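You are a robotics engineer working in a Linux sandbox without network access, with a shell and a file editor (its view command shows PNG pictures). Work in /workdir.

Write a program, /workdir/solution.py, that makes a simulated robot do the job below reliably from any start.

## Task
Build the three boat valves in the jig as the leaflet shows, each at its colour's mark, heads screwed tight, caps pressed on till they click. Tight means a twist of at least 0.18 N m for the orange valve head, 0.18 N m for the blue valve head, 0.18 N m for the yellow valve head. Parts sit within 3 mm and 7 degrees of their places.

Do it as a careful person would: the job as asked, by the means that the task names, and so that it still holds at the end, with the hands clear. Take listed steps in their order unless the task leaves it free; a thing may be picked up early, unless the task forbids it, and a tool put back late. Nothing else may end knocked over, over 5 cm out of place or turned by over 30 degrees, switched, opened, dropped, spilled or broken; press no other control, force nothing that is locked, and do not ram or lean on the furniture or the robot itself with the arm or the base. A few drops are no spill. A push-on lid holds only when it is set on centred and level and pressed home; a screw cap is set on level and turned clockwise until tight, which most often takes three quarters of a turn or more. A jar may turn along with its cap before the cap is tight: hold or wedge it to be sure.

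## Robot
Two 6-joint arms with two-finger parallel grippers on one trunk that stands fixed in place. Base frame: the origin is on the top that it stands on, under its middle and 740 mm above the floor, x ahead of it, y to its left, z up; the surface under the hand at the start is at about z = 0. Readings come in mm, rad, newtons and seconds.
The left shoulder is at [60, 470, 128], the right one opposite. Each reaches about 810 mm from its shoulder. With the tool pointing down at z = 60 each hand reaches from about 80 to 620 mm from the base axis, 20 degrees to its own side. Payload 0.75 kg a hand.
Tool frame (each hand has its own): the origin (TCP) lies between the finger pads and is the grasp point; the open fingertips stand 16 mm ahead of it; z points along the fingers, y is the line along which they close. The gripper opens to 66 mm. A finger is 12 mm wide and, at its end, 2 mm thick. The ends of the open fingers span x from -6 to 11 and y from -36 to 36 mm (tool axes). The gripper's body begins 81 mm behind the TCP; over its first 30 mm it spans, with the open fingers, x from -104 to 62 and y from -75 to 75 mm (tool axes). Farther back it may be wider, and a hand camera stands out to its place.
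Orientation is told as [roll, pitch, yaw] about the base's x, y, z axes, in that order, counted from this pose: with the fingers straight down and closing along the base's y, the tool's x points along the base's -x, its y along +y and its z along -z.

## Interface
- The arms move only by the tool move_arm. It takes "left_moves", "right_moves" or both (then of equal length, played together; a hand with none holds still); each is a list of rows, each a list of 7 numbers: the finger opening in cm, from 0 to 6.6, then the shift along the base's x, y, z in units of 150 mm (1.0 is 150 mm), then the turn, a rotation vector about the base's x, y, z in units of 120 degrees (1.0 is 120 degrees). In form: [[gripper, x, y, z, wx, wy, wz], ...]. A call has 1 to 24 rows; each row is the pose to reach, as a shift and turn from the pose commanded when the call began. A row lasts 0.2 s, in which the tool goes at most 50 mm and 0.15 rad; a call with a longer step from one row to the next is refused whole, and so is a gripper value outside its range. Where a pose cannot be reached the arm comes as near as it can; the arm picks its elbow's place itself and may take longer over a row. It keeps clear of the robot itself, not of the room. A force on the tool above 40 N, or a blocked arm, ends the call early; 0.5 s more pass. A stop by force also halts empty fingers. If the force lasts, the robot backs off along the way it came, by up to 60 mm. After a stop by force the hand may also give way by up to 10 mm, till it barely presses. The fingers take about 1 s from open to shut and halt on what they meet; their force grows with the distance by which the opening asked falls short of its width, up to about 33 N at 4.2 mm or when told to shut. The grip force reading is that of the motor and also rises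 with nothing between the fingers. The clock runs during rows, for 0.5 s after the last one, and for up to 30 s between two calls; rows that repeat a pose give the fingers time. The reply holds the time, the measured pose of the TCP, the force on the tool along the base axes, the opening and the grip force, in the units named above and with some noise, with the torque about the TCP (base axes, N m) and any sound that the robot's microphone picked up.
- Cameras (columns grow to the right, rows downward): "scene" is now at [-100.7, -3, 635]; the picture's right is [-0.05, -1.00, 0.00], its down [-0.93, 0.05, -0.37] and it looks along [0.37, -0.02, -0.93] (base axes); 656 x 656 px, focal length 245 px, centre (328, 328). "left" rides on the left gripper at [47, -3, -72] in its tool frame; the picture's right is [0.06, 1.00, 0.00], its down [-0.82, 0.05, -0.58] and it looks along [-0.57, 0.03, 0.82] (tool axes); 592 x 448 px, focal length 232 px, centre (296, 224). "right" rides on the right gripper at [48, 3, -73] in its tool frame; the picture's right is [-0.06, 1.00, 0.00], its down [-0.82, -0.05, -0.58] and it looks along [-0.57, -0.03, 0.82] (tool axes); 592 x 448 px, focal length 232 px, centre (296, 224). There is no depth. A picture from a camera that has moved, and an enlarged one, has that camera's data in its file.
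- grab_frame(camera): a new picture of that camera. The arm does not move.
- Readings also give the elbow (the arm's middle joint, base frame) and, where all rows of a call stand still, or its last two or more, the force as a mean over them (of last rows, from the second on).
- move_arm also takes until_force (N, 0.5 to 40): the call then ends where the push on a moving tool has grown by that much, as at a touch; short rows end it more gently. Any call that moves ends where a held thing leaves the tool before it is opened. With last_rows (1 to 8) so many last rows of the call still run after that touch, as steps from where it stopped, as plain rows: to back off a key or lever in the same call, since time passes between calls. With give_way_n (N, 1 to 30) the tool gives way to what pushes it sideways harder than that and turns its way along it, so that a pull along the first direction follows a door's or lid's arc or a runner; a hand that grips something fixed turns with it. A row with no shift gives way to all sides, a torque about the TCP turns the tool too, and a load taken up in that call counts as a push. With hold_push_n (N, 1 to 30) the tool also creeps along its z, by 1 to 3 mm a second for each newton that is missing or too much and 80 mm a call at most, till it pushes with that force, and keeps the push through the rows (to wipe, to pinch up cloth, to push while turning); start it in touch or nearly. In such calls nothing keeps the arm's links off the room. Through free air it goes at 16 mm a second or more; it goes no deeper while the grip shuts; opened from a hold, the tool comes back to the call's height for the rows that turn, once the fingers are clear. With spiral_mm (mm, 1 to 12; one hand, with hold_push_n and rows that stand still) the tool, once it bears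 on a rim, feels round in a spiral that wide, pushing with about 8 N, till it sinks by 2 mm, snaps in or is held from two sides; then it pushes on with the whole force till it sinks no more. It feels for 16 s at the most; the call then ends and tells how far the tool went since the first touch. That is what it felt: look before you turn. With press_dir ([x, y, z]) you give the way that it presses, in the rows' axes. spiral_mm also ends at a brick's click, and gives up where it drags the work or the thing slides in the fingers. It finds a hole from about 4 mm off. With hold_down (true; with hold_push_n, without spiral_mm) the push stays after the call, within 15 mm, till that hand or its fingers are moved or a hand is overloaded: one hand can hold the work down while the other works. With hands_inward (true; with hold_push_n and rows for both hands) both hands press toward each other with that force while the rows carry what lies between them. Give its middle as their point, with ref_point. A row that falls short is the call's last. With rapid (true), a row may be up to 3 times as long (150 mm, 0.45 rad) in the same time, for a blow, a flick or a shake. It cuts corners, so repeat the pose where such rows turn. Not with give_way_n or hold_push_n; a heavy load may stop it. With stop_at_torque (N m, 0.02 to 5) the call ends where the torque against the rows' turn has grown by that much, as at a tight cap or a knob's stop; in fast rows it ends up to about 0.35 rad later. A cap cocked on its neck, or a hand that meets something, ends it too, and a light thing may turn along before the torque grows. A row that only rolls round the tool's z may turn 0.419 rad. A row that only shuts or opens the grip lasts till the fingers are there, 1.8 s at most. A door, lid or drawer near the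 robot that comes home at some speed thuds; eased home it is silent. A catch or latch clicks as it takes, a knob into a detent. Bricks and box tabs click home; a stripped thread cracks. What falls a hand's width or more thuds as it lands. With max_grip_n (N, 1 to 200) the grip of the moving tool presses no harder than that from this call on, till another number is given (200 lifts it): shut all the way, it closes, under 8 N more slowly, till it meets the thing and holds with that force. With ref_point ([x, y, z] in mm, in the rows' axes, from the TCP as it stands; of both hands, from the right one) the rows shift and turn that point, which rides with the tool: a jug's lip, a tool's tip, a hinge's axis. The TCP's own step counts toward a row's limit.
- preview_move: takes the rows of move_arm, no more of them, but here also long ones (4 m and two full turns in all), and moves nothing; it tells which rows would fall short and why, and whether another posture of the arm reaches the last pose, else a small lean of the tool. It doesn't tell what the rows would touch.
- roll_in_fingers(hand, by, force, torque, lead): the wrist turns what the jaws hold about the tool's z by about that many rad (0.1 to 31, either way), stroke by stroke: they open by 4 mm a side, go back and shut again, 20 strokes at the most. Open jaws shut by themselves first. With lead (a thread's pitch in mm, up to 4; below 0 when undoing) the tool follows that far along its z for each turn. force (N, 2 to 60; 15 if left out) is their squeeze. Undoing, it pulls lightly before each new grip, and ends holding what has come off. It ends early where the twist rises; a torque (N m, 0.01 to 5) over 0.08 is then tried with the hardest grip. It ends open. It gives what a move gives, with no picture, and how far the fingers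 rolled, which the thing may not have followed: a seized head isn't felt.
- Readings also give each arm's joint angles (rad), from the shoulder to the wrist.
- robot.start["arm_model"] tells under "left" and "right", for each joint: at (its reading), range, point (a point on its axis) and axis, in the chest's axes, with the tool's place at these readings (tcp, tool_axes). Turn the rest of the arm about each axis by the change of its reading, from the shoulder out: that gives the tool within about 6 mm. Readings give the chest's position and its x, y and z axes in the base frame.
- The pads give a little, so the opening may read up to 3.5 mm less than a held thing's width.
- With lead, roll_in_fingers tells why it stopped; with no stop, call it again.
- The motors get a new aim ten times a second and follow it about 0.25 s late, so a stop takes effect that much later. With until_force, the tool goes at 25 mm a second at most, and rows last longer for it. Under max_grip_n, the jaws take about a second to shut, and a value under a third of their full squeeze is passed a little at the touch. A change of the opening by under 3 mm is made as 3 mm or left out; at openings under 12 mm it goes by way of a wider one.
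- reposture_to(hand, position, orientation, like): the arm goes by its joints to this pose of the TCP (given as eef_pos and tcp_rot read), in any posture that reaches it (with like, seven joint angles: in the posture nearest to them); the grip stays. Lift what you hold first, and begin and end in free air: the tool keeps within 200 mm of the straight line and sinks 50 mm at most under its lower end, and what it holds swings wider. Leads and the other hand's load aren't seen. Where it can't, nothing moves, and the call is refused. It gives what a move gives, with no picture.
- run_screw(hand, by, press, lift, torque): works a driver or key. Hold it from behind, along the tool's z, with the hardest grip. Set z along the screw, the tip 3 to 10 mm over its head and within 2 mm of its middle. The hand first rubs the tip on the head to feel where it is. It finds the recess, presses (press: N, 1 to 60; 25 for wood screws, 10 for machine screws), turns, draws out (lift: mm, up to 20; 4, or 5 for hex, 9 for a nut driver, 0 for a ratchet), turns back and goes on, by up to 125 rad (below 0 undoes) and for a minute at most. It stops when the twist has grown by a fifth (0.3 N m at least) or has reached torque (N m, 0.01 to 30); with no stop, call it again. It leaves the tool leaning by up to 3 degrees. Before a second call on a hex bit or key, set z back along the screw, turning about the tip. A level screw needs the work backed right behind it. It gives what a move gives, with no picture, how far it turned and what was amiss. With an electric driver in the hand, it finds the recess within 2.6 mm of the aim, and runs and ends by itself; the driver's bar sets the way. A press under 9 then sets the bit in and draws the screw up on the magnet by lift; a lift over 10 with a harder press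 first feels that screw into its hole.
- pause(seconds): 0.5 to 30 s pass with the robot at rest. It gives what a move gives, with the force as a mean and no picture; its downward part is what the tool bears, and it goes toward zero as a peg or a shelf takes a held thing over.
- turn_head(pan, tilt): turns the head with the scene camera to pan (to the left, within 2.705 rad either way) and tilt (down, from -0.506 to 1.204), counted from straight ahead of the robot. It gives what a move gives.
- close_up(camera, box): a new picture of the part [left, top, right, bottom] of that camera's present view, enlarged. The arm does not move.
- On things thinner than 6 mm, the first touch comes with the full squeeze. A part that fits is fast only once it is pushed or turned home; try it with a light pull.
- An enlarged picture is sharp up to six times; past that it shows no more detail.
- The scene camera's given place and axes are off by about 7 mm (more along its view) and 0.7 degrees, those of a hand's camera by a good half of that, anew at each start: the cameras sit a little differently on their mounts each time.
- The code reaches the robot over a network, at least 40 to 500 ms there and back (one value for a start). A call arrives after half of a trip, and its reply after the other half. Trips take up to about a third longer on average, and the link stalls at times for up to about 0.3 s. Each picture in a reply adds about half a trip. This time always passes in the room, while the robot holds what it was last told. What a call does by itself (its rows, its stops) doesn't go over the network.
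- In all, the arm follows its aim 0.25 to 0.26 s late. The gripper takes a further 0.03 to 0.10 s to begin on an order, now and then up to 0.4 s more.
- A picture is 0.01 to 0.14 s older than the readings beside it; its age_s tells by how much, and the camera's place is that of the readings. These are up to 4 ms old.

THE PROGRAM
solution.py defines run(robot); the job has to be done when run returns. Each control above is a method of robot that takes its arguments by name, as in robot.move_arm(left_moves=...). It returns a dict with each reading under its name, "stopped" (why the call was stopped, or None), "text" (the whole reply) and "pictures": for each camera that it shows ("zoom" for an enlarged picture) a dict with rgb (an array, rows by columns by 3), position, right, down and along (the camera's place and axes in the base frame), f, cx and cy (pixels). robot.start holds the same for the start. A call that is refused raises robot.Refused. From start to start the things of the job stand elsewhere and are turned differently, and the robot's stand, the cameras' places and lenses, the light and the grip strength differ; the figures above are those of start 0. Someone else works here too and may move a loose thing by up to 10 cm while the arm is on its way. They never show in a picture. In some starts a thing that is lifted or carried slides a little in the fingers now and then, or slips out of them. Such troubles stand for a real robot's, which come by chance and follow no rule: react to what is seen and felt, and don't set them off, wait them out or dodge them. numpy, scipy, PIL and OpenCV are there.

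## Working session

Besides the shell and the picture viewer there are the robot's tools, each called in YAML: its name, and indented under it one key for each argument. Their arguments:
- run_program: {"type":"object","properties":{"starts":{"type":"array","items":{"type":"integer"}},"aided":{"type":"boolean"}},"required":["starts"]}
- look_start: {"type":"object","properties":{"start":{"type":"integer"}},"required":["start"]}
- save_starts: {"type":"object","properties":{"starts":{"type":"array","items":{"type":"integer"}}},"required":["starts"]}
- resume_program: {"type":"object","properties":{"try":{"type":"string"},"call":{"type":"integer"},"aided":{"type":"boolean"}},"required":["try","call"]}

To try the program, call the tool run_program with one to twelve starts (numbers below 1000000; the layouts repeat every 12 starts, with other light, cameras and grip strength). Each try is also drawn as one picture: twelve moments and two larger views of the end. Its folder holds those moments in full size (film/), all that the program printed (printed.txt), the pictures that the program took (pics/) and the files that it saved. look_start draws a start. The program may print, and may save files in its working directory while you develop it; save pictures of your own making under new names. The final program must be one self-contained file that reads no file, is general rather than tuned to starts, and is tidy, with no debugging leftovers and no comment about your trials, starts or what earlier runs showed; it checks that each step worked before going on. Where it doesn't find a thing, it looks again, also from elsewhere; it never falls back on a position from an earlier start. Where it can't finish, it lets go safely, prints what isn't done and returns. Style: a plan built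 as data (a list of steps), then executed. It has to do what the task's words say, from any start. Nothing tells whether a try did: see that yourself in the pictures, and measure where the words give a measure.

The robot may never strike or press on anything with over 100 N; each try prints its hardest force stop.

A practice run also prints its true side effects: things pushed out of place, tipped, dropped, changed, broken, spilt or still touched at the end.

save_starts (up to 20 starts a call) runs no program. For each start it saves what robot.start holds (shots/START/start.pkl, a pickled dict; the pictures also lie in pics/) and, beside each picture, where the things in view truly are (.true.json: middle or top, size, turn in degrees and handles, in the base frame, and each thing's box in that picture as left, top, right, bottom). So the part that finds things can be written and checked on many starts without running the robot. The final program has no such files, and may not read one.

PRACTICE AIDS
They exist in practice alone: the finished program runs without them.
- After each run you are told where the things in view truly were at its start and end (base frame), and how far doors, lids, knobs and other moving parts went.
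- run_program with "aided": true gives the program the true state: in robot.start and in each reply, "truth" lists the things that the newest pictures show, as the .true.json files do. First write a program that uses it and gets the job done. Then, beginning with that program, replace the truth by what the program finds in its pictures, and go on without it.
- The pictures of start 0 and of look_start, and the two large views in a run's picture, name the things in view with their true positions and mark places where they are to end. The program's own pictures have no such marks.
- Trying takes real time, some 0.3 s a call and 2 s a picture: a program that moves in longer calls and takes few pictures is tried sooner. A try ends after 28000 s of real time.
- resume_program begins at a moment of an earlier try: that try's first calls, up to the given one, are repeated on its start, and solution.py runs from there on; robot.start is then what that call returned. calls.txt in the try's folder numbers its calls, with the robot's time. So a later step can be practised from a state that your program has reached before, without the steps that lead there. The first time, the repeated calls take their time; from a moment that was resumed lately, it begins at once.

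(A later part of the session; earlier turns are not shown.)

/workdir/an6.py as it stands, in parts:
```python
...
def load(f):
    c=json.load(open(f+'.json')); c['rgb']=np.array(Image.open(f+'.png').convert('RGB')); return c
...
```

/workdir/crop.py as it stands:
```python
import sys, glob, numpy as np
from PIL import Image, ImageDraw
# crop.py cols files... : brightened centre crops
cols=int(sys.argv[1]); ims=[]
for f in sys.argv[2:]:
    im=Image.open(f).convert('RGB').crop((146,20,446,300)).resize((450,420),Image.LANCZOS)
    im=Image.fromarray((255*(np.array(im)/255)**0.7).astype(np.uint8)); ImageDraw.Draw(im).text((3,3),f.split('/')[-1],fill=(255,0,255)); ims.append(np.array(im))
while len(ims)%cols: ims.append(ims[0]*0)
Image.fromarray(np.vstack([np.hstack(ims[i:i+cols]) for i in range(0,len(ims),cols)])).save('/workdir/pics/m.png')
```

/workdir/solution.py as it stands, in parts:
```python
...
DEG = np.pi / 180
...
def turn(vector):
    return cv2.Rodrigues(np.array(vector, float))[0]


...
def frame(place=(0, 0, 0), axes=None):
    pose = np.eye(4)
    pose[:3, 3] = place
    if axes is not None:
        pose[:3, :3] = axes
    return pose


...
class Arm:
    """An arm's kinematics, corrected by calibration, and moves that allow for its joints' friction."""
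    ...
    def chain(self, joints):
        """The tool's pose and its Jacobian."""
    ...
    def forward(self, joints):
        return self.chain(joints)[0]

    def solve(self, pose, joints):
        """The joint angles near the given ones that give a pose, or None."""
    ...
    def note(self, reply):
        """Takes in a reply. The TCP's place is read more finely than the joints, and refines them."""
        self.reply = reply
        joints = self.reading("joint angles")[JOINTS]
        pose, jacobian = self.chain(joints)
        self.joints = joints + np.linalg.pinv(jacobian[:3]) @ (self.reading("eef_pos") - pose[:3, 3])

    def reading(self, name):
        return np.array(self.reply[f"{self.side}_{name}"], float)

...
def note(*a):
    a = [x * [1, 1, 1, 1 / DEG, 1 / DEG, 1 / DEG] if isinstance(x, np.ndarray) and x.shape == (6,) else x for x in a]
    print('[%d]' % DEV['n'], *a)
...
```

resume_program:
  try: "011_start1"
  call: 104
  aided: true

```text
start 1: the program ran to its end; ended at 210 s after 34 calls; force stops 0; side effects: boat head blue is still touched; picture: runs/012_start1/film.png
truly, at the start (base frame, mm): orange valve base middle [181.0, 94.0, 17.0], turned 12.0 degrees; white poppet middle [413.0, 131.0, 13.0], turned -43.0 degrees; black seal middle [360.0, 285.0, 4.0], turned 55.0 degrees; blue valve base middle [532.0, 446.0, 17.0], turned 129.0 degrees; white poppet middle [431.0, 204.0, 13.0], turned -2.0 degrees; black seal middle [375.0, 47.0, 4.0], turned -4.0 degrees; yellow valve base middle [227.0, 264.0, 17.0], turned 141.0 degrees; white poppet middle [343.0, 401.0, 13.0], turned -50.0 degrees; black seal middle [265.0, 361.0, 4.0], turned -143.0 degrees; orange valve head middle [381.0, -145.0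, 14.0], turned -168.0 degrees; orange dust cap middle [251.0, -276.0, 8.0], turned 128.0 degrees; blue valve head middle [112.0, -260.0, 14.0], turned 113.0 degrees; blue dust cap middle [320.0, -331.0, 8.0], turned 118.0 degrees; yellow valve head middle [168.0, -182.0, 14.0], turned -100.0 degrees; yellow dust cap middle [159.0, -347.0, 8.0], turned -61.0 degrees; leaflet middle [630.0, -6.0, 133.0], turned -91.0 degrees
truly, at the end (base frame, mm): orange valve base middle [181.0, 94.0, 17.0], turned 12.0 degrees; white poppet middle [413.0, 131.0, 13.0], turned -43.0 degrees; black seal middle [360.0, 285.0, 4.0], turned 55.0 degrees; blue valve base middle [270.0, 0.0, 30.0], turned 90.0 degrees; white poppet middle [431.0, 204.0, 13.0], turned -2.0 degrees; black seal middle [375.0, 47.0, 4.0], turned -4.0 degrees; yellow valve base middle [227.0, 264.0, 17.0], turned 141.0 degrees; white poppet middle [270.0, 1.0, 46.0], turned -111.0 degrees; black seal middle [270.0, 0.0, 44.0], turned -172.0 degrees; orange valve head middle [381.0, -145.0, 14.0], turned -168.0 degrees; orange dust cap middle [251.0, -276.0, 8.0], turned 128.0 degrees; blue valve head middle [269.0, -2.0, 83.0], turned 98.0 degrees; blue dust cap middle [320.0, -331.0, 8.0], turned 118.0 degrees; yellow valve head middle [168.0, -182.0, 14.0], turned -100.0 degrees; yellow dust cap middle [159.0, -347.0, 8.0], turned -61.0 degrees; leaflet middle [630.0, -6.0, 133.0], turned -91.0 degrees
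8 [ -1.12  -1.28 -48.54  -0.26   0.1   -0.13]
[109] 43 [ -0.44  -0.37 -42.86   0.11   0.01  -0.16]
[110] 0 [ 0.43  0.57 40.87 -0.1  -0.01  0.17] [ 0.28 -0.9   2.13] [-0.81 -1.95]
[111] 1 [ 0.44  0.18 39.53 -0.24 -0.06  0.27] [ 1.37 -1.22  4.69] [ 0.37 -1.75]
[112] 2 [ 0.45 -0.13 39.12 -0.3  -0.03  0.06] [ 0.82 -0.2   7.01] [1.29 2.07]
[113] 3 [ 0.46 -0.62 38.36 -0.51 -0.12 -0.24] [ 0.71 -1.62  7.9 ] [3.65 2.14]
[114] 4 [ 0.57 -0.82 37.84 -0.58 -0.15 -0.24] [ 0.57 -0.26  7.91] [5.18 4.52]
[115] 5 [ 0.67 -1.02 37.12 -0.65 -0.19 -0.24] [ 0.77 -0.2  10.57] [6.53 6.52]
[116] 6 [ 1.07 -1.42 35.86 -0.91 -0.2  -0.04] [ 1.06 -1.94 13.33] [8.39 5.73]
[117] 7 [ 1.16 -1.42 35.75 -0.96 -0.23 -0.04] [ 0.29  0.3  14.26] [10.69  8.15]
[118] 8 [ 1.28 -1.51 35.72 -1.04 -0.37 -0.03] [ 0.41  0.38 17.06] [13.7   9.58]
[119] 9 [ 1.39 -1.61 35.67 -1.19 -0.44  0.08] [-0.1   1.16 18.13] [17.23 10.03]
[120] 10 [ 1.39 -1.61 35.66 -1.24 -0.46  0.2 ] [-0.57  2.86 20.29] [19.78 12.36]
[121] 11 [ 1.39 -1.61 35.68 -1.53 -0.59  0.2 ] [-0.64  2.22 21.5 ] [25.76  8.69]
[122] 12 [ 1.39 -1.62 35.66 -1.63 -0.63  0.2 ] [-1.24  3.71 23.88] [28.99  9.76]
[123] 13 [ 1.39 -1.62 35.54 -1.7  -0.67  0.09] [-1.83  5.1  26.3 ] [31.87 11.13]
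[125] #36 placed black seal sup 0.53 n 135 [268.81   1.6   38.65] yaw -29.0 tilt 7.1 TRUE [270.0, 0.0, 44.0] yaw -172.0 tilt 16 err [-1.5   1.98 -1.38]
[126] checkpoint
[128] #37 blue head sup 0.86 n 121 [ 114.31 -258.48   -2.15] yaw -0.0 tilt 0.5 TRUE [112.0, -260.0, 14.0] yaw 113.0 tilt 0 err [ 2.24  1.6  -2.15]
[130] #38 blue head sup 0.88 n 156 [ 114.56 -258.24   -1.68] yaw 0.0 tilt 0.7 TRUE [112.0, -260.0, 14.0] yaw 113.0 tilt 0 err [ 2.63  1.91 -1.68]
[132] at grip [ 0.26  0.06  0.46 -0.06 -0.04  0.11]
[133] gripped 47.8 24.0
[135] #39 held blue head sup 0.82 n 180 [ 116.84 -257.38   50.14] yaw 0.1 tilt 0.5 TRUE [114.0, -259.0, 65.0] yaw 112.0 tilt 1 err [ 2.83  1.5  -0.87]
[135] held change [ 0.43  0.82 -0.95 -0.04  0.06  0.  ] 47.8
[138] #40 held blue head sup 0.86 n 180 [268.72   1.02  68.77] yaw -14.0 tilt 0.9 TRUE [269.0, -2.0, 83.0] yaw 98.0 tilt 0 err [-0.17  3.21 -0.23]
[138] held change [-0.03 -0.12  0.01 -0.34  0.24 -0.  ]
[138] #41 jig sup 0.99 n 209 [270.06   2.77   0.6 ] yaw 1.2 tilt 0.1 
[138] jig off [ 1.1   0.31 -0.03  0.08 -0.04 -0.03]
[[0.970558225632329, 0.24086662420814006, 0.0, 268.4845921627072], [-0.24086662420814006, 0.9705582256323289, 0.0, 3.3441862679107244], [0.0, 0.0, 1.0, 13.512109011210928], [0.0, 0.0, 0.0, 1.0]]
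[138] checkpoint
```

```bash
cd /workdir && head -3 runs/012_start1/printed.txt; python3 crop.py 3 $(ls runs/012_start1/pics/*_left.png | tail -2) runs/012_start1/t040.jpg; python3 - <<'E'
import pickle
L=pickle.load(open('/workdir/runs/012_start1/log.pkl','rb'))
for d in L[5:19]:
    t=d['reply']['text']; print(d['n'],[l for l in t.split('\n') if not l.startswith(('left','right','chest','head','time'))][:2],[ (x['centre'],x['tilt']) for x in d['reply']['truth'] if 'seal' in x['name'] and x['centre'][2]>10])
E
```

```text
[107] #35 placed black seal sup 0.84 n 135 [268.75   2.04  45.7 ] yaw -28.9 tilt 2.4 TRUE [271.0, 0.0, 49.0] yaw -173.0 tilt 2 err [-2.19  1.88  0.7 ]
[108] 48 [ -1.12  -1.28 -48.54  -0.26   0.1   -0.13]
[109] 43 [ -0.44  -0.37 -42.86   0.11   0.01  -0.16]
110 [] [([271.0, 0.0, 49.0], 2)]
111 [] [([271.0, 0.0, 49.0], 0)]
112 [] [([271.0, -1.0, 48.0], 1)]
113 [] [([271.0, -1.0, 47.0], 5)]
114 [] [([271.0, -1.0, 46.0], 7)]
115 [] [([271.0, -1.0, 46.0], 9)]
116 [] [([271.0, -1.0, 44.0], 15)]
117 [] [([271.0, -1.0, 44.0], 16)]
118 [] [([271.0, -1.0, 44.0], 16)]
119 [] [([271.0, -1.0, 44.0], 16)]
120 [] [([271.0, -1.0, 44.0], 16)]
121 [] [([271.0, -1.0, 44.0], 16)]
122 [] [([271.0, -1.0, 44.0], 16)]
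123 [] [([271.0, -1.0, 44.0], 16)]
```

View /workdir/pics/m.png

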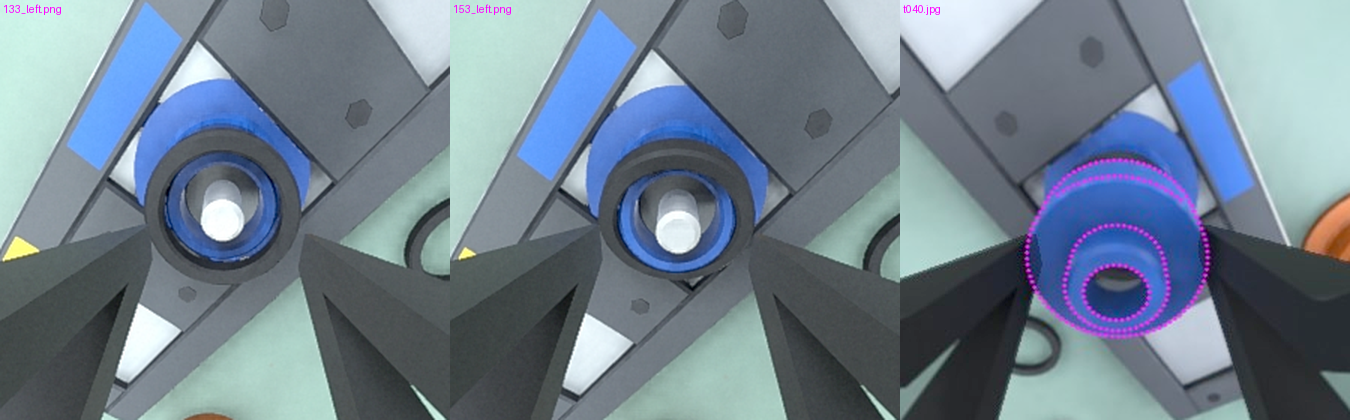

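```bash
cd /workdir && cat > an10.py <<'E'
import pickle,sys
exec(open('solution.py').read())
class R: start=pickle.load(open('shots/1/start.pkl','rb'))
L=pickle.load(open(sys.argv[1],'rb')); side=sys.argv[2]; a,b=int(sys.argv[3]),int(sys.argv[4])
np.set_printoptions(precision=1,formatter={'float':lambda v:'%6.2f'%v})
A=Arm(R,side); cmd=None; X=[];T=[]
for d in L:
    r=d['reply']
    if not a<=d['n']<=b or 'time' not in r: continue
    A.note(r)
    if cmd is None: cmd=A.forward(A.joints)
    else:
        w=np.array(d['args'][side+'_moves'][-1]); cmd=frame(cmd[:3,3]+w[1:4]*150,turn(w[4:]*120*DEG)@cmd[:3,:3])
    lag=A.solve(cmd,A.joints)-A.joints; Jc=A.chain(A.joints)[1]
    F=A.reading('mean force') if side+'_mean force' in r else A.reading('contact_force'); M=A.reading('torque')
    tau=-(Jc[:3].T@F/1000+Jc[3:].T@M); X.append(lag); T.append(tau)
    print(d['n'],'lag',lag*1000,'tau',tau,'F',F,'M',M)
X=np.array(X);T=np.array(T)
print([np.polyfit(X[:,j],T[:,j],1)[0].round(1) for j in range(6)]); print(A.joints, Jc[2])
E
python3 an10.py runs/012_start1/log.pkl left 109 123
```

```text
109 lag [  0.00   0.00   0.00   0.00   0.00   0.00] tau [  0.29   0.89   0.80   0.12   0.17   0.02] F [  1.10  -1.10   1.80] M [  0.13   0.05  -0.02]
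110 lag [  0.13   0.48  -0.84   0.04   0.06   0.04] tau [ -0.06   1.02   0.74   0.02   0.06   0.01] F [  0.28  -0.90   2.13] M [  0.16   0.03  -0.01]
111 lag [ -0.12   1.67  -0.67  -0.07   1.35  -1.93] tau [  0.42   2.42   1.73   0.17   0.24   0.00] F [  1.37  -1.22   4.69] M [  0.15   0.05   0.00]
112 lag [  0.00   2.61   3.12  -1.04  -2.65   2.11] tau [  0.38   3.53   2.08   0.16  -0.01  -0.02] F [  0.82  -0.20   7.01] M [  0.21   0.05   0.02]
113 lag [ -0.32   4.99   3.17  -1.16  -1.09   7.14] tau [  0.01   4.08   2.70   0.02   0.27   0.00] F [  0.71  -1.62   7.90] M [  0.20   0.07   0.00]
114 lag [ -0.29   6.54   5.52  -1.16  -3.60   7.17] tau [  0.24   3.95   2.30   0.10  -0.04  -0.01] F [  0.57  -0.26   7.91] M [  0.25   0.09   0.01]
115 lag [ -0.27   7.90   7.49  -1.16  -5.56   7.20] tau [  0.31   5.33   3.09   0.18  -0.03   0.03] F [  0.77  -0.20  10.57] M [  0.30   0.07  -0.03]
116 lag [  0.72   9.78   6.67  -2.82  -2.39   5.23] tau [  0.12   6.92   4.43   0.09   0.39   0.00] F [  1.06  -1.94  13.33] M [  0.28   0.07   0.00]
117 lag [  0.88  12.10   9.06  -2.77  -6.17   5.26] tau [  0.27   7.25   4.06   0.08  -0.09  -0.07] F [  0.29   0.30  14.26] M [  0.29   0.10   0.07]
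118 lag [  0.34  15.12  10.46  -0.97  -8.35   4.28] tau [  0.29   8.68   4.86   0.13  -0.10  -0.01] F [  0.41   0.38  17.06] M [  0.35   0.12   0.01]
119 lag [  0.43  18.67  10.89  -0.95  -9.37   2.31] tau [  0.26   9.15   4.90   0.12  -0.30  -0.06] F [ -0.10   1.16  18.13] M [  0.41   0.10   0.07]
120 lag [  0.43  21.24  13.19  -0.96 -13.31   0.34] tau [  0.36  10.08   4.99   0.19  -0.71  -0.04] F [ -0.57   2.86  20.29] M [  0.52   0.12   0.05]
121 lag [  0.43  27.23   9.50  -0.98 -10.08   0.37] tau [  0.16  10.79   5.56   0.14  -0.52  -0.01] F [ -0.64   2.22  21.50] M [  0.49   0.11   0.02]
122 lag [  0.43  30.48  10.54  -0.99 -12.52   0.41] tau [  0.22  11.90   5.82   0.17  -0.83  -0.05] F [ -1.24   3.71  23.88] M [  0.55   0.10   0.06]
123 lag [  0.43  33.37  11.89  -1.00 -15.26   2.44] tau [  0.17  13.06   6.13   0.11  -1.11  -0.01] F [ -1.83   5.10  26.30] M [  0.55   0.18   0.02]
[np.float64(-12.7), np.float64(344.7), np.float64(356.6), np.float64(9.4), np.float64(76.2), np.float64(1.1)]
[  1.17   0.61   1.22  -0.00   1.22   0.29] [ -0.00 -531.09 -311.38  -0.50 -20.71  -0.01]
```

```bash
cd /workdir && ls && wc -l src/* && cat src/a_geom.py
```

```text
an1.py
an10.py
an2.py
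an3.py
an4.py
an5.py
an6.py
an7.py
an8.py
an9.py
crop.py
devlib.py
exp.py
jigposes.pkl
kin.py
mk.sh
mont.py
pics
runs
shots
solution.py
src
start0
t_col.py
t_rect.py
t_vis.py
  151 src/a_geom.py
  357 src/b_vision.py
  148 src/c_arm.py
  113 src/d_room.py
  333 src/e_work.py
   70 src/z_dev.py
 1172 total
"""Builds three boat valves in their jig: bases, poppets, seals, heads, caps.

Lengths are in mm, angles in rad, forces in N. A pose is a 4x4 matrix in the base frame.
A part's own frame has its origin under its middle and z along its axis.
"""
from collections import namedtuple

import cv2
import numpy as np
from scipy.optimize import least_squares
from scipy.spatial.transform import Rotation

DEG = np.pi / 180


class Trouble(Exception):
    """A step did not work; it may be tried again."""


# ------------------------------------------------------------------ poses

def turn(vector):
    return cv2.Rodrigues(np.array(vector, float))[0]


def turn_of(matrix):
    return Rotation.from_matrix(matrix).as_rotvec()


def frame(place=(0, 0, 0), axes=None):
    pose = np.eye(4)
    pose[:3, 3] = place
    if axes is not None:
        pose[:3, :3] = axes
    return pose


def upright(x, y, z=0.0, yaw=0.0):
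    return frame((x, y, z), turn((0, 0, yaw)))


def nudge(change):
    """The pose made of a shift and a rotation vector."""
    return frame(change[:3], turn(change[3:]))


def change_of(pose):
    return np.r_[pose[:3, 3], turn_of(pose[:3, :3])]


def inverse(pose):
    return frame(-pose[:3, :3].T @ pose[:3, 3], pose[:3, :3].T)


def carry(pose, points):
    return np.asarray(points, float) @ pose[:3, :3].T + pose[:3, 3]


def lifted(pose, height):
    return frame((0, 0, height)) @ pose


def yaw_of(pose):
    return np.arctan2(-pose[0, 1], pose[1, 1])


def tilt_of(pose):
    return np.arccos(np.clip(pose[2, 2], -1, 1))


def wrap(angle, period=2 * np.pi):
    return (angle + period / 2) % period - period / 2


def apart(one, other):
    """Level distance between two poses."""
    return float(np.linalg.norm(one[:2, 3] - other[:2, 3]))


POINT_DOWN = frame(axes=np.diag([-1.0, 1.0, -1.0]))


# ------------------------------------------------------------------ shapes of the parts and the jig

def circle(radius, z, flat=np.inf):
    angle = np.linspace(0, 2 * np.pi, 72, endpoint=False)
    return np.c_[np.clip(radius * np.cos(angle), -flat, flat), radius * np.sin(angle), np.full(72, float(z))]


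def circles(*profile):
    return [circle(*ring) for ring in profile]


def rectangle(x, y, half_x, half_y, z):
    corners = np.array([(1, -1), (1, 1), (-1, 1), (-1, -1), (1, -1)]) * (half_x, half_y) + (x, y)
    sides = [np.linspace(a, b, 18, endpoint=False) for a, b in zip(corners, corners[1:])]
    return np.c_[np.vstack(sides), np.full(72, float(z))]


# A convex piece of a thing, given by loops of points. Its holes are seen where all their loops
# overlap, its creases on the side that faces the camera. Pieces are listed from the bottom up.
Piece = namedtuple("Piece", "loops holes creases", defaults=((), ()))

SHAPES = {
    "base": [Piece(circles((33, 0, 27), (33, 5, 27))),
             Piece(circles((22, 6.5), (22, 18)), creases=circles((22, 18))),
             Piece(circles((17.4, 26), (17.4, 32.9), (16.3, 34)), holes=[circles((14.3, 34), (13, 32.6))])],
    "poppet": [Piece(circles((12, 0), (12, 3.4))),
               Piece(circles((6, 4.3), (6, 24.5), (4.5, 26)))],
    "seal": [Piece(circles((23.5, 0), (23.5, 6.5), (22.3, 8)),
                   holes=[circles((19.7, 8), (18.5, 6.8), (18.5, 1), (19.6, 0))])],
    "head": [Piece(circles((24.3, 0), (24.3, 15.3), (23.6, 16)), creases=circles((24.3, 15.3))),
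             Piece(circles((12.7, 16), (12.7, 26.5), (11.4, 28)), holes=[circles((8, 28))])],
    "cap": [Piece(circles((17.5, 0), (17.5, 14.4), (16.1, 16)), creases=circles((17.5, 14.4)))],
}
RADIUS = {kind: max(np.hypot(*loop[:, :2].T).max() for piece in shape for loop in piece.loops)
          for kind, shape in SHAPES.items()}
HEIGHT = {kind: shape[-1].loops[-1][0, 2] for kind, shape in SHAPES.items()}

COLOURS = ("orange", "blue", "yellow")
JIG_HALF = np.array([53.0, 147.0])
JIG_FLOOR, JIG_TOP, JIG_BEVEL = 13.0, 20.0, 1.8
POCKET_PITCH, POCKET_HALF = 95.0, np.array([33.5, 27.5])
MARK_X, MARK_HALF = -43.3, (6.5, 25.0)
PLUMB_HEIGHTS = (JIG_FLOOR, JIG_TOP - JIG_BEVEL)


def jig_pieces(pocket_of):
    """The jig's frame with its pockets, and the coloured marks, as (piece, colour) pairs."""
    pockets = [[rectangle(0, y, *POCKET_HALF, z) for z in PLUMB_HEIGHTS]
               + [rectangle(0, y, *(POCKET_HALF + JIG_BEVEL), JIG_TOP)] for y in pocket_of.values()]
    block = [rectangle(0, 0, *JIG_HALF, z) for z in PLUMB_HEIGHTS]
    block.append(rectangle(0, 0, *(JIG_HALF - JIG_BEVEL), JIG_TOP))
    marks = [(Piece([rectangle(MARK_X, y, *MARK_HALF, JIG_TOP)]), colour) for colour, y in pocket_of.items()]
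    return [(Piece(block, holes=pockets), "dark")] + marks


def part_pieces(kind, colour, pose=np.eye(4)):
    """A part at a pose, as (piece, colour) pairs."""
    def moved(loops):
        return [carry(pose, loop) for loop in loops]
    return [(Piece(moved(piece.loops), [moved(hole) for hole in piece.holes], moved(piece.creases)), colour)
            for piece in SHAPES[kind]]


# One finger in the tool frame, y counted from its inner face: the two corners of its tip,
# and the ways that its edges run back from them.
TIP_FRONT, TIP_BACK = np.array([7.8, 0.0, 16.7]), np.array([-1.6, -0.2, 16.3])
TIP_THICK = np.array([0.0, 2.35, 0.0])
EDGE_FRONT, EDGE_BACK = np.array([0.21, 0.408, -1.0]), np.array([-0.373, 0.106, -1.0])
TIP_AHEAD = 16.5
```

```bash
cd /workdir && cat src/b_vision.py
```

```text
# ------------------------------------------------------------------ seeing

TABLE_TINT = np.array([0.79, 1.0, 0.91])
HUES = {"orange": (2, 36), "yellow": (38, 72), "blue": (200, 250)}

# Points on a thing's visible edges in its own frame, the way each edge runs (with the thing
# on its left in the picture), and the colour that the thing has there.
Edges = namedtuple("Edges", "points ways colours")
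Fit = namedtuple("Fit", "pose support count weight")


def fill(mask, outline, value):
    cv2.fillPoly(mask, [np.round((outline - 0.5) * 16).astype(np.int32)], value, shift=4)


def hull_of(pixels):
    return cv2.convexHull(pixels.astype(np.float32), clockwise=True, returnPoints=False)[:, 0]


def depth_inside(outline, pixels):
    """How far the pixels lie inside a convex outline; negative outside."""
    way = np.roll(outline, -1, 0) - outline
    inward = np.c_[way[:, 1], -way[:, 0]] / np.maximum(np.linalg.norm(way, axis=1), 1e-9)[:, None]
    return (pixels @ inward.T - (outline * inward).sum(1)).min(1)


class Shot:
    """One picture, the pose of its camera, and what can be measured in it."""

    def __init__(self, picture, camera, balance=None):
        self.camera = camera
        self.focal, self.centre = picture["f"], np.array([picture["cx"], picture["cy"]])
        self.rgb = cv2.GaussianBlur(np.asarray(picture["rgb"], np.float32), (0, 0), 0.8)
        self.size = np.array(self.rgb.shape[1::-1])
        self.clear = np.ones(self.rgb.shape[:2], np.uint8)
        table = self.table_colour()
        self.balance = TABLE_TINT * table[1] / table if balance is None else balance
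        self.masks = self.colour_masks(table[1])

    def table_colour(self):
        """The usual colour of the greener part of what lies where the table is."""
        pixels = np.mgrid[2:self.size[0]:6, 2:self.size[1]:6].reshape(2, -1).T
        places, colours = self.on_level(pixels, 0), self.rgb[pixels[:, 1], pixels[:, 0]]
        red, green, blue = colours.T
        lead = (2 * green - red - blue) / (green + 30)
        likely = (np.abs(places[:, :2] - (280, 0)) < (380, 650)).all(1) & (green > 50)
        likely &= (blue > 0.65 * green) & (blue < 1.15 * green) & (red < 1.1 * green)
        if likely.sum() < 20:
            return TABLE_TINT * max(np.median(green), 50)
        return np.median(colours[likely & (lead >= 0.7 * np.quantile(lead[likely], 0.9))], axis=0)

    def colour_masks(self, usual):
        """What has which colour; light and dark are judged against the table nearby."""
        rgb = self.rgb * self.balance.astype(np.float32)
        hue, strength, value = np.moveaxis(cv2.cvtColor(rgb, cv2.COLOR_RGB2HSV), 2, 0)
        greenness = (rgb[..., 1] - rgb[..., 0]) / (rgb[..., 1] + 10)
        table = (greenness > 0.11) & (hue > 100) & (hue < 195) & (value > 0.4 * usual)
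        light, share = (cv2.GaussianBlur(np.float32(image[::8, ::8]), (0, 0), 6) for image in (value * table, table))
        level = cv2.resize(np.float32((light + 0.02 * usual) / (share + 0.02)), tuple(self.size))
        masks = {name: (hue > low) & (hue < high) & (strength > 0.5) & (value > 0.14 * level)
                 for name, (low, high) in HUES.items()}
        tinted = np.any(list(masks.values()), axis=0)
        masks["table"] = table & (value > 0.55 * level)
        masks["white"] = (greenness < 0.11) & (strength < 0.25) & (value > 0.62 * level)
        masks["black"] = (value < 0.45 * level) & ~tinted
        masks["dark"] = (value < 0.62 * level) & ~tinted & ~masks["table"]
        return {name: mask.astype(np.float32) for name, mask in masks.items()}

    def project(self, points, pose=np.eye(4)):
        local = carry(inverse(self.camera) @ pose, points)
        return self.centre + self.focal * local[..., :2] / np.maximum(local[..., 2:], 1.0)

    def on_level(self, pixels, z):
        """Where the rays through these pixels meet the level plane at height z."""
        flat = (np.asarray(pixels, float) - self.centre) / self.focal
        rays = np.concatenate([flat, np.ones(flat.shape[:-1] + (1,))], -1) @ self.camera[:3, :3].T
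        return self.camera[:3, 3] + rays * (z - self.camera[2, 3]) / np.minimum(rays[..., 2:], -1e-3)

    def scale_at(self, point):
        """Pixels per mm at a point."""
        return self.focal / max(carry(inverse(self.camera), point)[2], 1.0)

    @staticmethod
    def sample(image, pixels):
        grid = (np.atleast_3d(pixels) if pixels.ndim == 3 else pixels[None]).astype(np.float32) - 0.5
        values = cv2.remap(image, grid, None, cv2.INTER_LINEAR, borderMode=cv2.BORDER_CONSTANT)
        return values if pixels.ndim == 3 else values[0]

    def block(self, outline):
        """Marks a part of the picture as hidden."""
        fill(self.clear, np.clip(outline, -5000, 5000), 0)

    def outline(self, piece, pose):
        pixels = self.project(np.vstack(piece.loops), pose)
        return pixels[hull_of(pixels)]

    def silhouette(self, pieces, pose, corner, size, see_through=False):
        mask = np.zeros(size[::-1], np.uint8)
        for piece, _ in pieces:
            fill(mask, self.outline(piece, pose) - corner, 1)
        if see_through:
            points = self.trace_hole(pieces[0][0].holes[0], pose)[0]
            pixels = self.project(points, pose)
            if len(pixels) > 2:
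                fill(mask, pixels[hull_of(pixels)] - corner, 0)
        return mask

    def trace(self, points, pose):
        """Evenly spread points and ways along the outline of some points."""
        pixels = self.project(points, pose)
        order = hull_of(pixels)
        order = np.r_[order, order[0]]
        lengths = np.minimum(np.linalg.norm(np.diff(pixels[order], axis=0), axis=1), 150)
        run = np.r_[0, np.cumsum(lengths)]
        marks = np.linspace(0, run[-1], int(np.clip(run[-1] / 4, 12, 160)), endpoint=False)
        side = np.searchsorted(run, marks, side="right") - 1
        ways = np.diff(points[order], axis=0)[side]
        return points[order][side] + ways * ((marks - run[side]) / lengths[side])[:, None], ways

    def trace_hole(self, loops, pose):
        outlines = [pixels[hull_of(pixels)] for pixels in (self.project(loop, pose) for loop in loops)]
        points, ways = (np.vstack(rows) for rows in zip(*(self.trace(loop, pose) for loop in loops)))
        pixels = self.project(points, pose)
        rim = np.all([depth_inside(outline, pixels) > -0.05 for outline in outlines], axis=0)
        return points[rim], -ways[rim]

    def edges(self, pieces, pose):
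        """The edges of a thing that no higher piece of it hides."""
        eye = carry(inverse(pose), self.camera[:3, 3])
        outlines = [self.outline(piece, pose) for piece, _ in pieces]
        found = []
        for index, (piece, colour) in enumerate(pieces):
            lines = [self.trace(np.vstack(piece.loops), pose)] + [self.trace_hole(hole, pose) for hole in piece.holes]
            for loop in piece.creases:
                points, ways = self.trace(loop, pose)
                front = depth_inside(outlines[index], self.project(points, pose)) > 4
                front &= ((points - loop.mean(0)) * (eye - points))[:, :2].sum(1) > 0
                lines.append((points[front], ways[front]))
            points, ways = (np.vstack(rows) for rows in zip(*lines))
            pixels = self.project(points, pose)
            seen = np.ones(len(points), bool)
            for outline in outlines[index + 1:]:
                seen &= depth_inside(outline, pixels) < -2.5
            if colour is not None:
                found.append((points[seen], ways[seen], np.full(seen.sum(), colour, dtype="U8")))
        return Edges(*(np.concatenate(rows) for rows in zip(*found)))

    def search(self, edges, pose, reach):
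        """Looks across each edge for the picture's edge. Returns those in view, their normals,
        the pixels found, and whether one was found."""
        pixels = self.project(edges.points, pose)
        ways = edges.ways / np.linalg.norm(edges.ways, axis=1)[:, None]
        along = self.project(edges.points + 0.05 * ways, pose) - pixels
        out = np.c_[-along[:, 1], along[:, 0]] / np.maximum(np.linalg.norm(along, axis=1), 1e-9)[:, None]
        steps = np.arange(-reach - 2.5, reach + 2.51, 0.5)
        lines = pixels[:, None] + out[:, None] * steps[:, None]
        clear = self.sample(cv2.erode(self.clear, np.ones((5, 5), np.uint8), borderValue=0), lines) > 0
        colours = self.sample(self.rgb, lines)
        own = np.zeros(clear.shape, np.float32)
        for name in np.unique(edges.colours):
            own[edges.colours == name] = self.sample(self.masks[name], lines[edges.colours == name])
        slope = np.linalg.norm(colours[:, 6:-4] - colours[:, 4:-6], axis=2)
        steps, rows = steps[5:-5], np.arange(len(pixels))
        leaving = np.clip(own[:, :-10] - own[:, 10:], 0, 1)
        peak = (slope >= np.roll(slope, 1, 1)) & (slope >= np.roll(slope, -1, 1)) & clear[:, 5:-5] & (slope > 5)
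        peak[:, [0, -1]] = False
        score = np.sqrt(slope) * peak * np.maximum(own[:, :-10], own[:, 1:-9]) * (1 + leaving)
        best = np.clip((score * np.exp(-0.5 * (steps / reach) ** 2)).argmax(1), 1, len(steps) - 2)
        before, top, after = (slope[rows, best + k] for k in (-1, 0, 1))
        offset = steps[best] + 0.25 * (before - after) / np.minimum(before - 2 * top + after, -1e-6)
        in_view = clear[:, clear.shape[1] // 2]
        return in_view, out, pixels + out * offset[:, None], in_view & (score[rows, best] > 1)

    def fit(self, thing, guess, doubt, reaches=(10, 6, 3, 2), start=None):
        """Fits a thing (its pieces or its edges) to the picture. doubt is how far its pose may be
        from the guess: three shifts and three turns in its own axes."""
        pose = guess if start is None else start
        prior = np.diag(1 / np.asarray(doubt, float) ** 2)
        weight, support, count = np.zeros((6, 6)), 0.0, 0
        for reach in reaches:
            edges = thing if isinstance(thing, Edges) else self.edges(thing, pose)
            if len(edges.points) < 8:
                break
            in_view, out, pixels, found = self.search(edges, pose, reach)
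            count = int(in_view.sum())
            if found.sum() < 8:
                return Fit(pose, 0.0, count, np.zeros((6, 6)))
            points, out, pixels = edges.points[found], out[found], pixels[found]
            for _ in range(5):
                relative = inverse(self.camera) @ pose
                local = carry(relative, points)
                miss = ((self.project(points, pose) - pixels) * out).sum(1)
                pull = np.c_[out, -(out * local[:, :2]).sum(1) / local[:, 2]] * (self.focal / local[:, 2:])
                pull = pull @ relative[:3, :3]
                slopes = np.c_[pull, np.cross(points, pull)]
                trust = 1 / (1 + (miss / (0.25 * reach)) ** 2) / max(1.0, 0.3 * reach) ** 2
                weight = slopes.T @ (slopes * trust[:, None])
                drift = change_of(inverse(guess) @ pose)
                pose = pose @ nudge(-np.linalg.solve(weight + prior, slopes.T @ (trust * miss) + prior @ drift))
            support = float((np.abs(miss) < 1.0).sum() / max(count, 1))
        return Fit(pose, support, count, weight)

    def match(self, kind, colour, pose, span):
        """Slides a part's silhouette over the picture by up to span pixels. Returns how well it
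        covers its colour at best (up to 1), and the pose for that."""
        pieces = part_pieces(kind, colour)
        pixels = np.vstack([self.outline(piece, pose) for piece, _ in pieces])
        rim = max(2, int(round(3.5 * self.scale_at(pose[:3, 3]))))
        corner = np.floor(pixels.min(0)).astype(int) - rim - 1
        size = np.ceil(pixels.max(0)).astype(int) + rim + 1 - corner
        if size.max() > 500:
            return 0.0, pose
        inside = self.silhouette(pieces, pose, corner, size, see_through=kind == "seal")
        around = cv2.dilate(inside, cv2.getStructuringElement(cv2.MORPH_ELLIPSE, (2 * rim + 1,) * 2)) - inside
        move = np.float32([[1, 0, span - corner[0]], [0, 1, span - corner[1]]])
        clear, own = (cv2.warpAffine(image, move, tuple(size + 2 * span), flags=cv2.INTER_NEAREST)
                      for image in (self.clear.astype(np.float32), self.masks[colour] * self.clear))

        def share(image, region):
            return cv2.matchTemplate(image, region.astype(np.float32), cv2.TM_CCORR) / max(region.sum(), 1)
        seen = share(clear, inside)
        score = share(own, inside) / np.maximum(seen, 0.6) - share(own, around) / np.maximum(share(clear, around), 0.3)
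        _, best, _, spot = cv2.minMaxLoc(score)
        middle = carry(pose, (0, 0, HEIGHT[kind] / 2))
        shift = self.on_level(self.project(middle) + spot - span, middle[2]) - middle
        return best, frame(shift) @ pose

    def blobs(self, colour):
        """Middle pixel, area and size of each patch of a colour."""
        mask = cv2.morphologyEx((self.masks[colour] * self.clear).astype(np.uint8), cv2.MORPH_OPEN, np.ones((2, 2)))
        _, _, boxes, middles = cv2.connectedComponentsWithStats(mask)
        return [(middle + 0.5, box[4], max(box[2:4])) for box, middle in zip(boxes[1:], middles[1:])]

    def table_share(self, place, radius):
        """How much of a ring round a place shows the table."""
        pixels = self.project(circle(radius, 0) + (*place, 0))
        clear = self.sample(self.clear, pixels) > 0
        return self.sample(self.masks["table"], pixels)[clear].sum() / max(clear.sum(), 12)

    def standing_parts(self, kinds, colour, wanted):
        """Parts of one colour that stand on the table where wanted(place) allows,
        as (score, kind, pose), the best first."""
        found = []
        for middle, area, size in self.blobs(colour):
            place = self.on_level(middle, HEIGHT[kinds[0]] / 3)
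            scale = self.scale_at(place)
            if not wanted(place[:2]) or not 180 < area / scale ** 2 < 12000 or size / scale > 220:
                continue
            for kind in kinds:
                span = int(max(size / 2 - 0.5 * RADIUS[kind] * scale, 6 * scale)) + 2
                _, pose = self.match(kind, colour, upright(*place[:2]), span)
                yaws = np.arange(0, 180, 15) * DEG if kind == "base" else [0.0]
                score, pose = max((self.match(kind, colour, upright(*pose[:2, 3], 0, yaw), int(5 * scale) + 2)
                                   for yaw in yaws), key=lambda result: result[0])
                if score > 0.55 and self.table_share(pose[:2, 3], RADIUS[kind] + 14) > 0.4:
                    found.append((score, kind, pose))
        return distinct(found)


def distinct(found):
    """The best of those finds that claim the same spot."""
    kept = []
    for score, kind, pose in sorted(found, key=lambda find: -find[0]):
        if all(apart(pose, other) > 0.7 * (RADIUS[kind] + RADIUS[name]) for _, name, other in kept):
            kept.append((score, kind, pose))
    return kept


def camera_of(picture):
    axes = np.c_[picture["right"], picture["down"], picture["along"]]
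    return frame(picture["position"], Rotation.from_matrix(axes).as_matrix())


def finger_edges(opening):
    """The edges round both fingertips, in the tool frame."""
    back = np.linspace(4, 30, 12)[:, None]
    points = np.vstack([TIP_FRONT + TIP_THICK + back * EDGE_FRONT,
                        TIP_FRONT + np.linspace(0.2, 0.8, 8)[:, None] * (TIP_BACK - TIP_FRONT),
                        TIP_BACK + back * EDGE_BACK]) + (0, opening / 2, 0)
    ways = np.repeat([-EDGE_FRONT, TIP_BACK - TIP_FRONT, EDGE_BACK], (12, 8, 12), axis=0)
    mirror = np.array([1, -1, 1])
    return Edges(np.vstack([points, points * mirror]), np.vstack([ways, -ways * mirror]), np.full(64, "black"))


def finger_outlines(opening):
    """Loops in the tool frame that cover the two fingers as the hand's camera sees them."""
    knuckle = TIP_FRONT + TIP_THICK + 48 * EDGE_FRONT
    heel = TIP_BACK + 100 * EDGE_BACK
    loop = np.array([TIP_BACK, TIP_FRONT, TIP_FRONT + TIP_THICK, knuckle, knuckle + (2, 150, 0),
                     heel + (0, 150, 0), heel]) + (0, opening / 2, 0)
    return loop, loop * (1, -1, 1)


def marks_in(shot):
    """A first pose of the jig, and where each colour's pocket lies along it, from its three marks."""
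    spots = {}
    for colour in COLOURS:
        mask = (shot.masks[colour] * shot.clear).astype(np.uint8)
        spots[colour] = []
        for contour in cv2.findContours(mask, cv2.RETR_EXTERNAL, cv2.CHAIN_APPROX_SIMPLE)[0]:
            middle, sides, _ = cv2.minAreaRect(shot.on_level(contour[:, 0] + 0.5, JIG_TOP)[:, :2].astype(np.float32))
            if 35 < max(sides) < 62 and 5 < min(sides) < 21:
                spots[colour].append(np.array(middle))
    rows = [(a, b, c) for a in spots[COLOURS[0]] for b in spots[COLOURS[1]] for c in spots[COLOURS[2]]]
    for row in rows:
        middle = np.mean(row, axis=0)
        way = max(row, key=lambda spot: np.linalg.norm(spot - middle)) - middle
        poses = [upright(*middle, 0, np.arctan2(-way[0], way[1]) + half) @ frame((-MARK_X, 0, 0))
                 for half in (0, np.pi)]
        pose = max(poses, key=lambda pose: shot.sample(shot.masks["dark"], shot.project(
            rectangle(-MARK_X, 0, 3, 130, JIG_TOP), pose)).mean())
        local = carry(inverse(pose), np.c_[row, np.zeros(3)])
        slots = np.round(local[:, 1] / POCKET_PITCH) * POCKET_PITCH
        if len(set(slots)) == 3 and np.abs(local[:, :2] - np.c_[np.full(3, MARK_X), slots]).max() < 10:
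            return pose, dict(zip(COLOURS, slots))
    return None


def table_ends(shot):
    """The middle of the leaflet's foot, as a pose whose x points behind it (or None),
    and the x at which the table's back rail stands."""
    x, y = np.meshgrid(np.arange(300, 900, 3.0), np.arange(-600, 600, 5.0))
    pixels = shot.project(np.stack([x, y, 0 * x], -1))
    table, white = (shot.sample(shot.masks[name], pixels) for name in ("table", "white"))
    table = cv2.blur(table, (5, 1)) > 0.6
    ends = np.where(table.any(1), x.shape[1] - table[:, ::-1].argmax(1), 0).clip(0, x.shape[1] - 8)
    rows = np.arange(len(ends))
    points = np.c_[x[rows, ends], y[:, 0]]
    pale = np.mean([white[rows, ends + k] for k in range(2, 8)], axis=0) > 0.4
    foot, best = points[pale & (ends > 0)], []
    for slope in np.arange(-0.4, 0.4, 0.01):
        depth = foot[:, 0] - slope * foot[:, 1]
        best = max([best] + [foot[np.abs(depth - level) < 5] for level in depth[::8]], key=len)
    rail = np.quantile(points[:, 0], 0.8) - 10
    if len(best) < 30:
        return None, rail
    slope, depth = np.polyfit(best[:, 1], best[:, 0], 1)
    middle = np.quantile(best[:, 1], (0.03, 0.97)).mean()
    return upright(depth + slope * middle, middle, 0, -np.arctan(slope)), rail


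def jig_near(shot, guess, pocket_of):
    """The jig's rough pose, where the camera may look up to 9 degrees off."""
    patches = {colour: rectangle(MARK_X, y, 3, 21, JIG_TOP)[::4] for colour, y in pocket_of.items()}
    patches["white"] = np.vstack([rectangle(0, y, 24, 19, JIG_FLOOR)[::4] for y in pocket_of.values()])
    patches["dark"] = rectangle(0, 0, 44, 140, JIG_TOP)
    patches["table"] = rectangle(0, 0, *(JIG_HALF + 12), 0)
    swings = np.arange(-0.16, 0.161, 0.0125)
    relative = inverse(shot.camera) @ guess
    poses = [shot.camera @ frame(axes=turn((a, b, 0))) @ relative for a in swings for b in swings]
    score = 0
    for colour, points in patches.items():
        pixels = np.array([shot.project(points, pose) for pose in poses])
        score = score + shot.sample((shot.masks[colour] - 0.4) * shot.clear, pixels).sum(1)
    return poses[np.argmax(score)]
```

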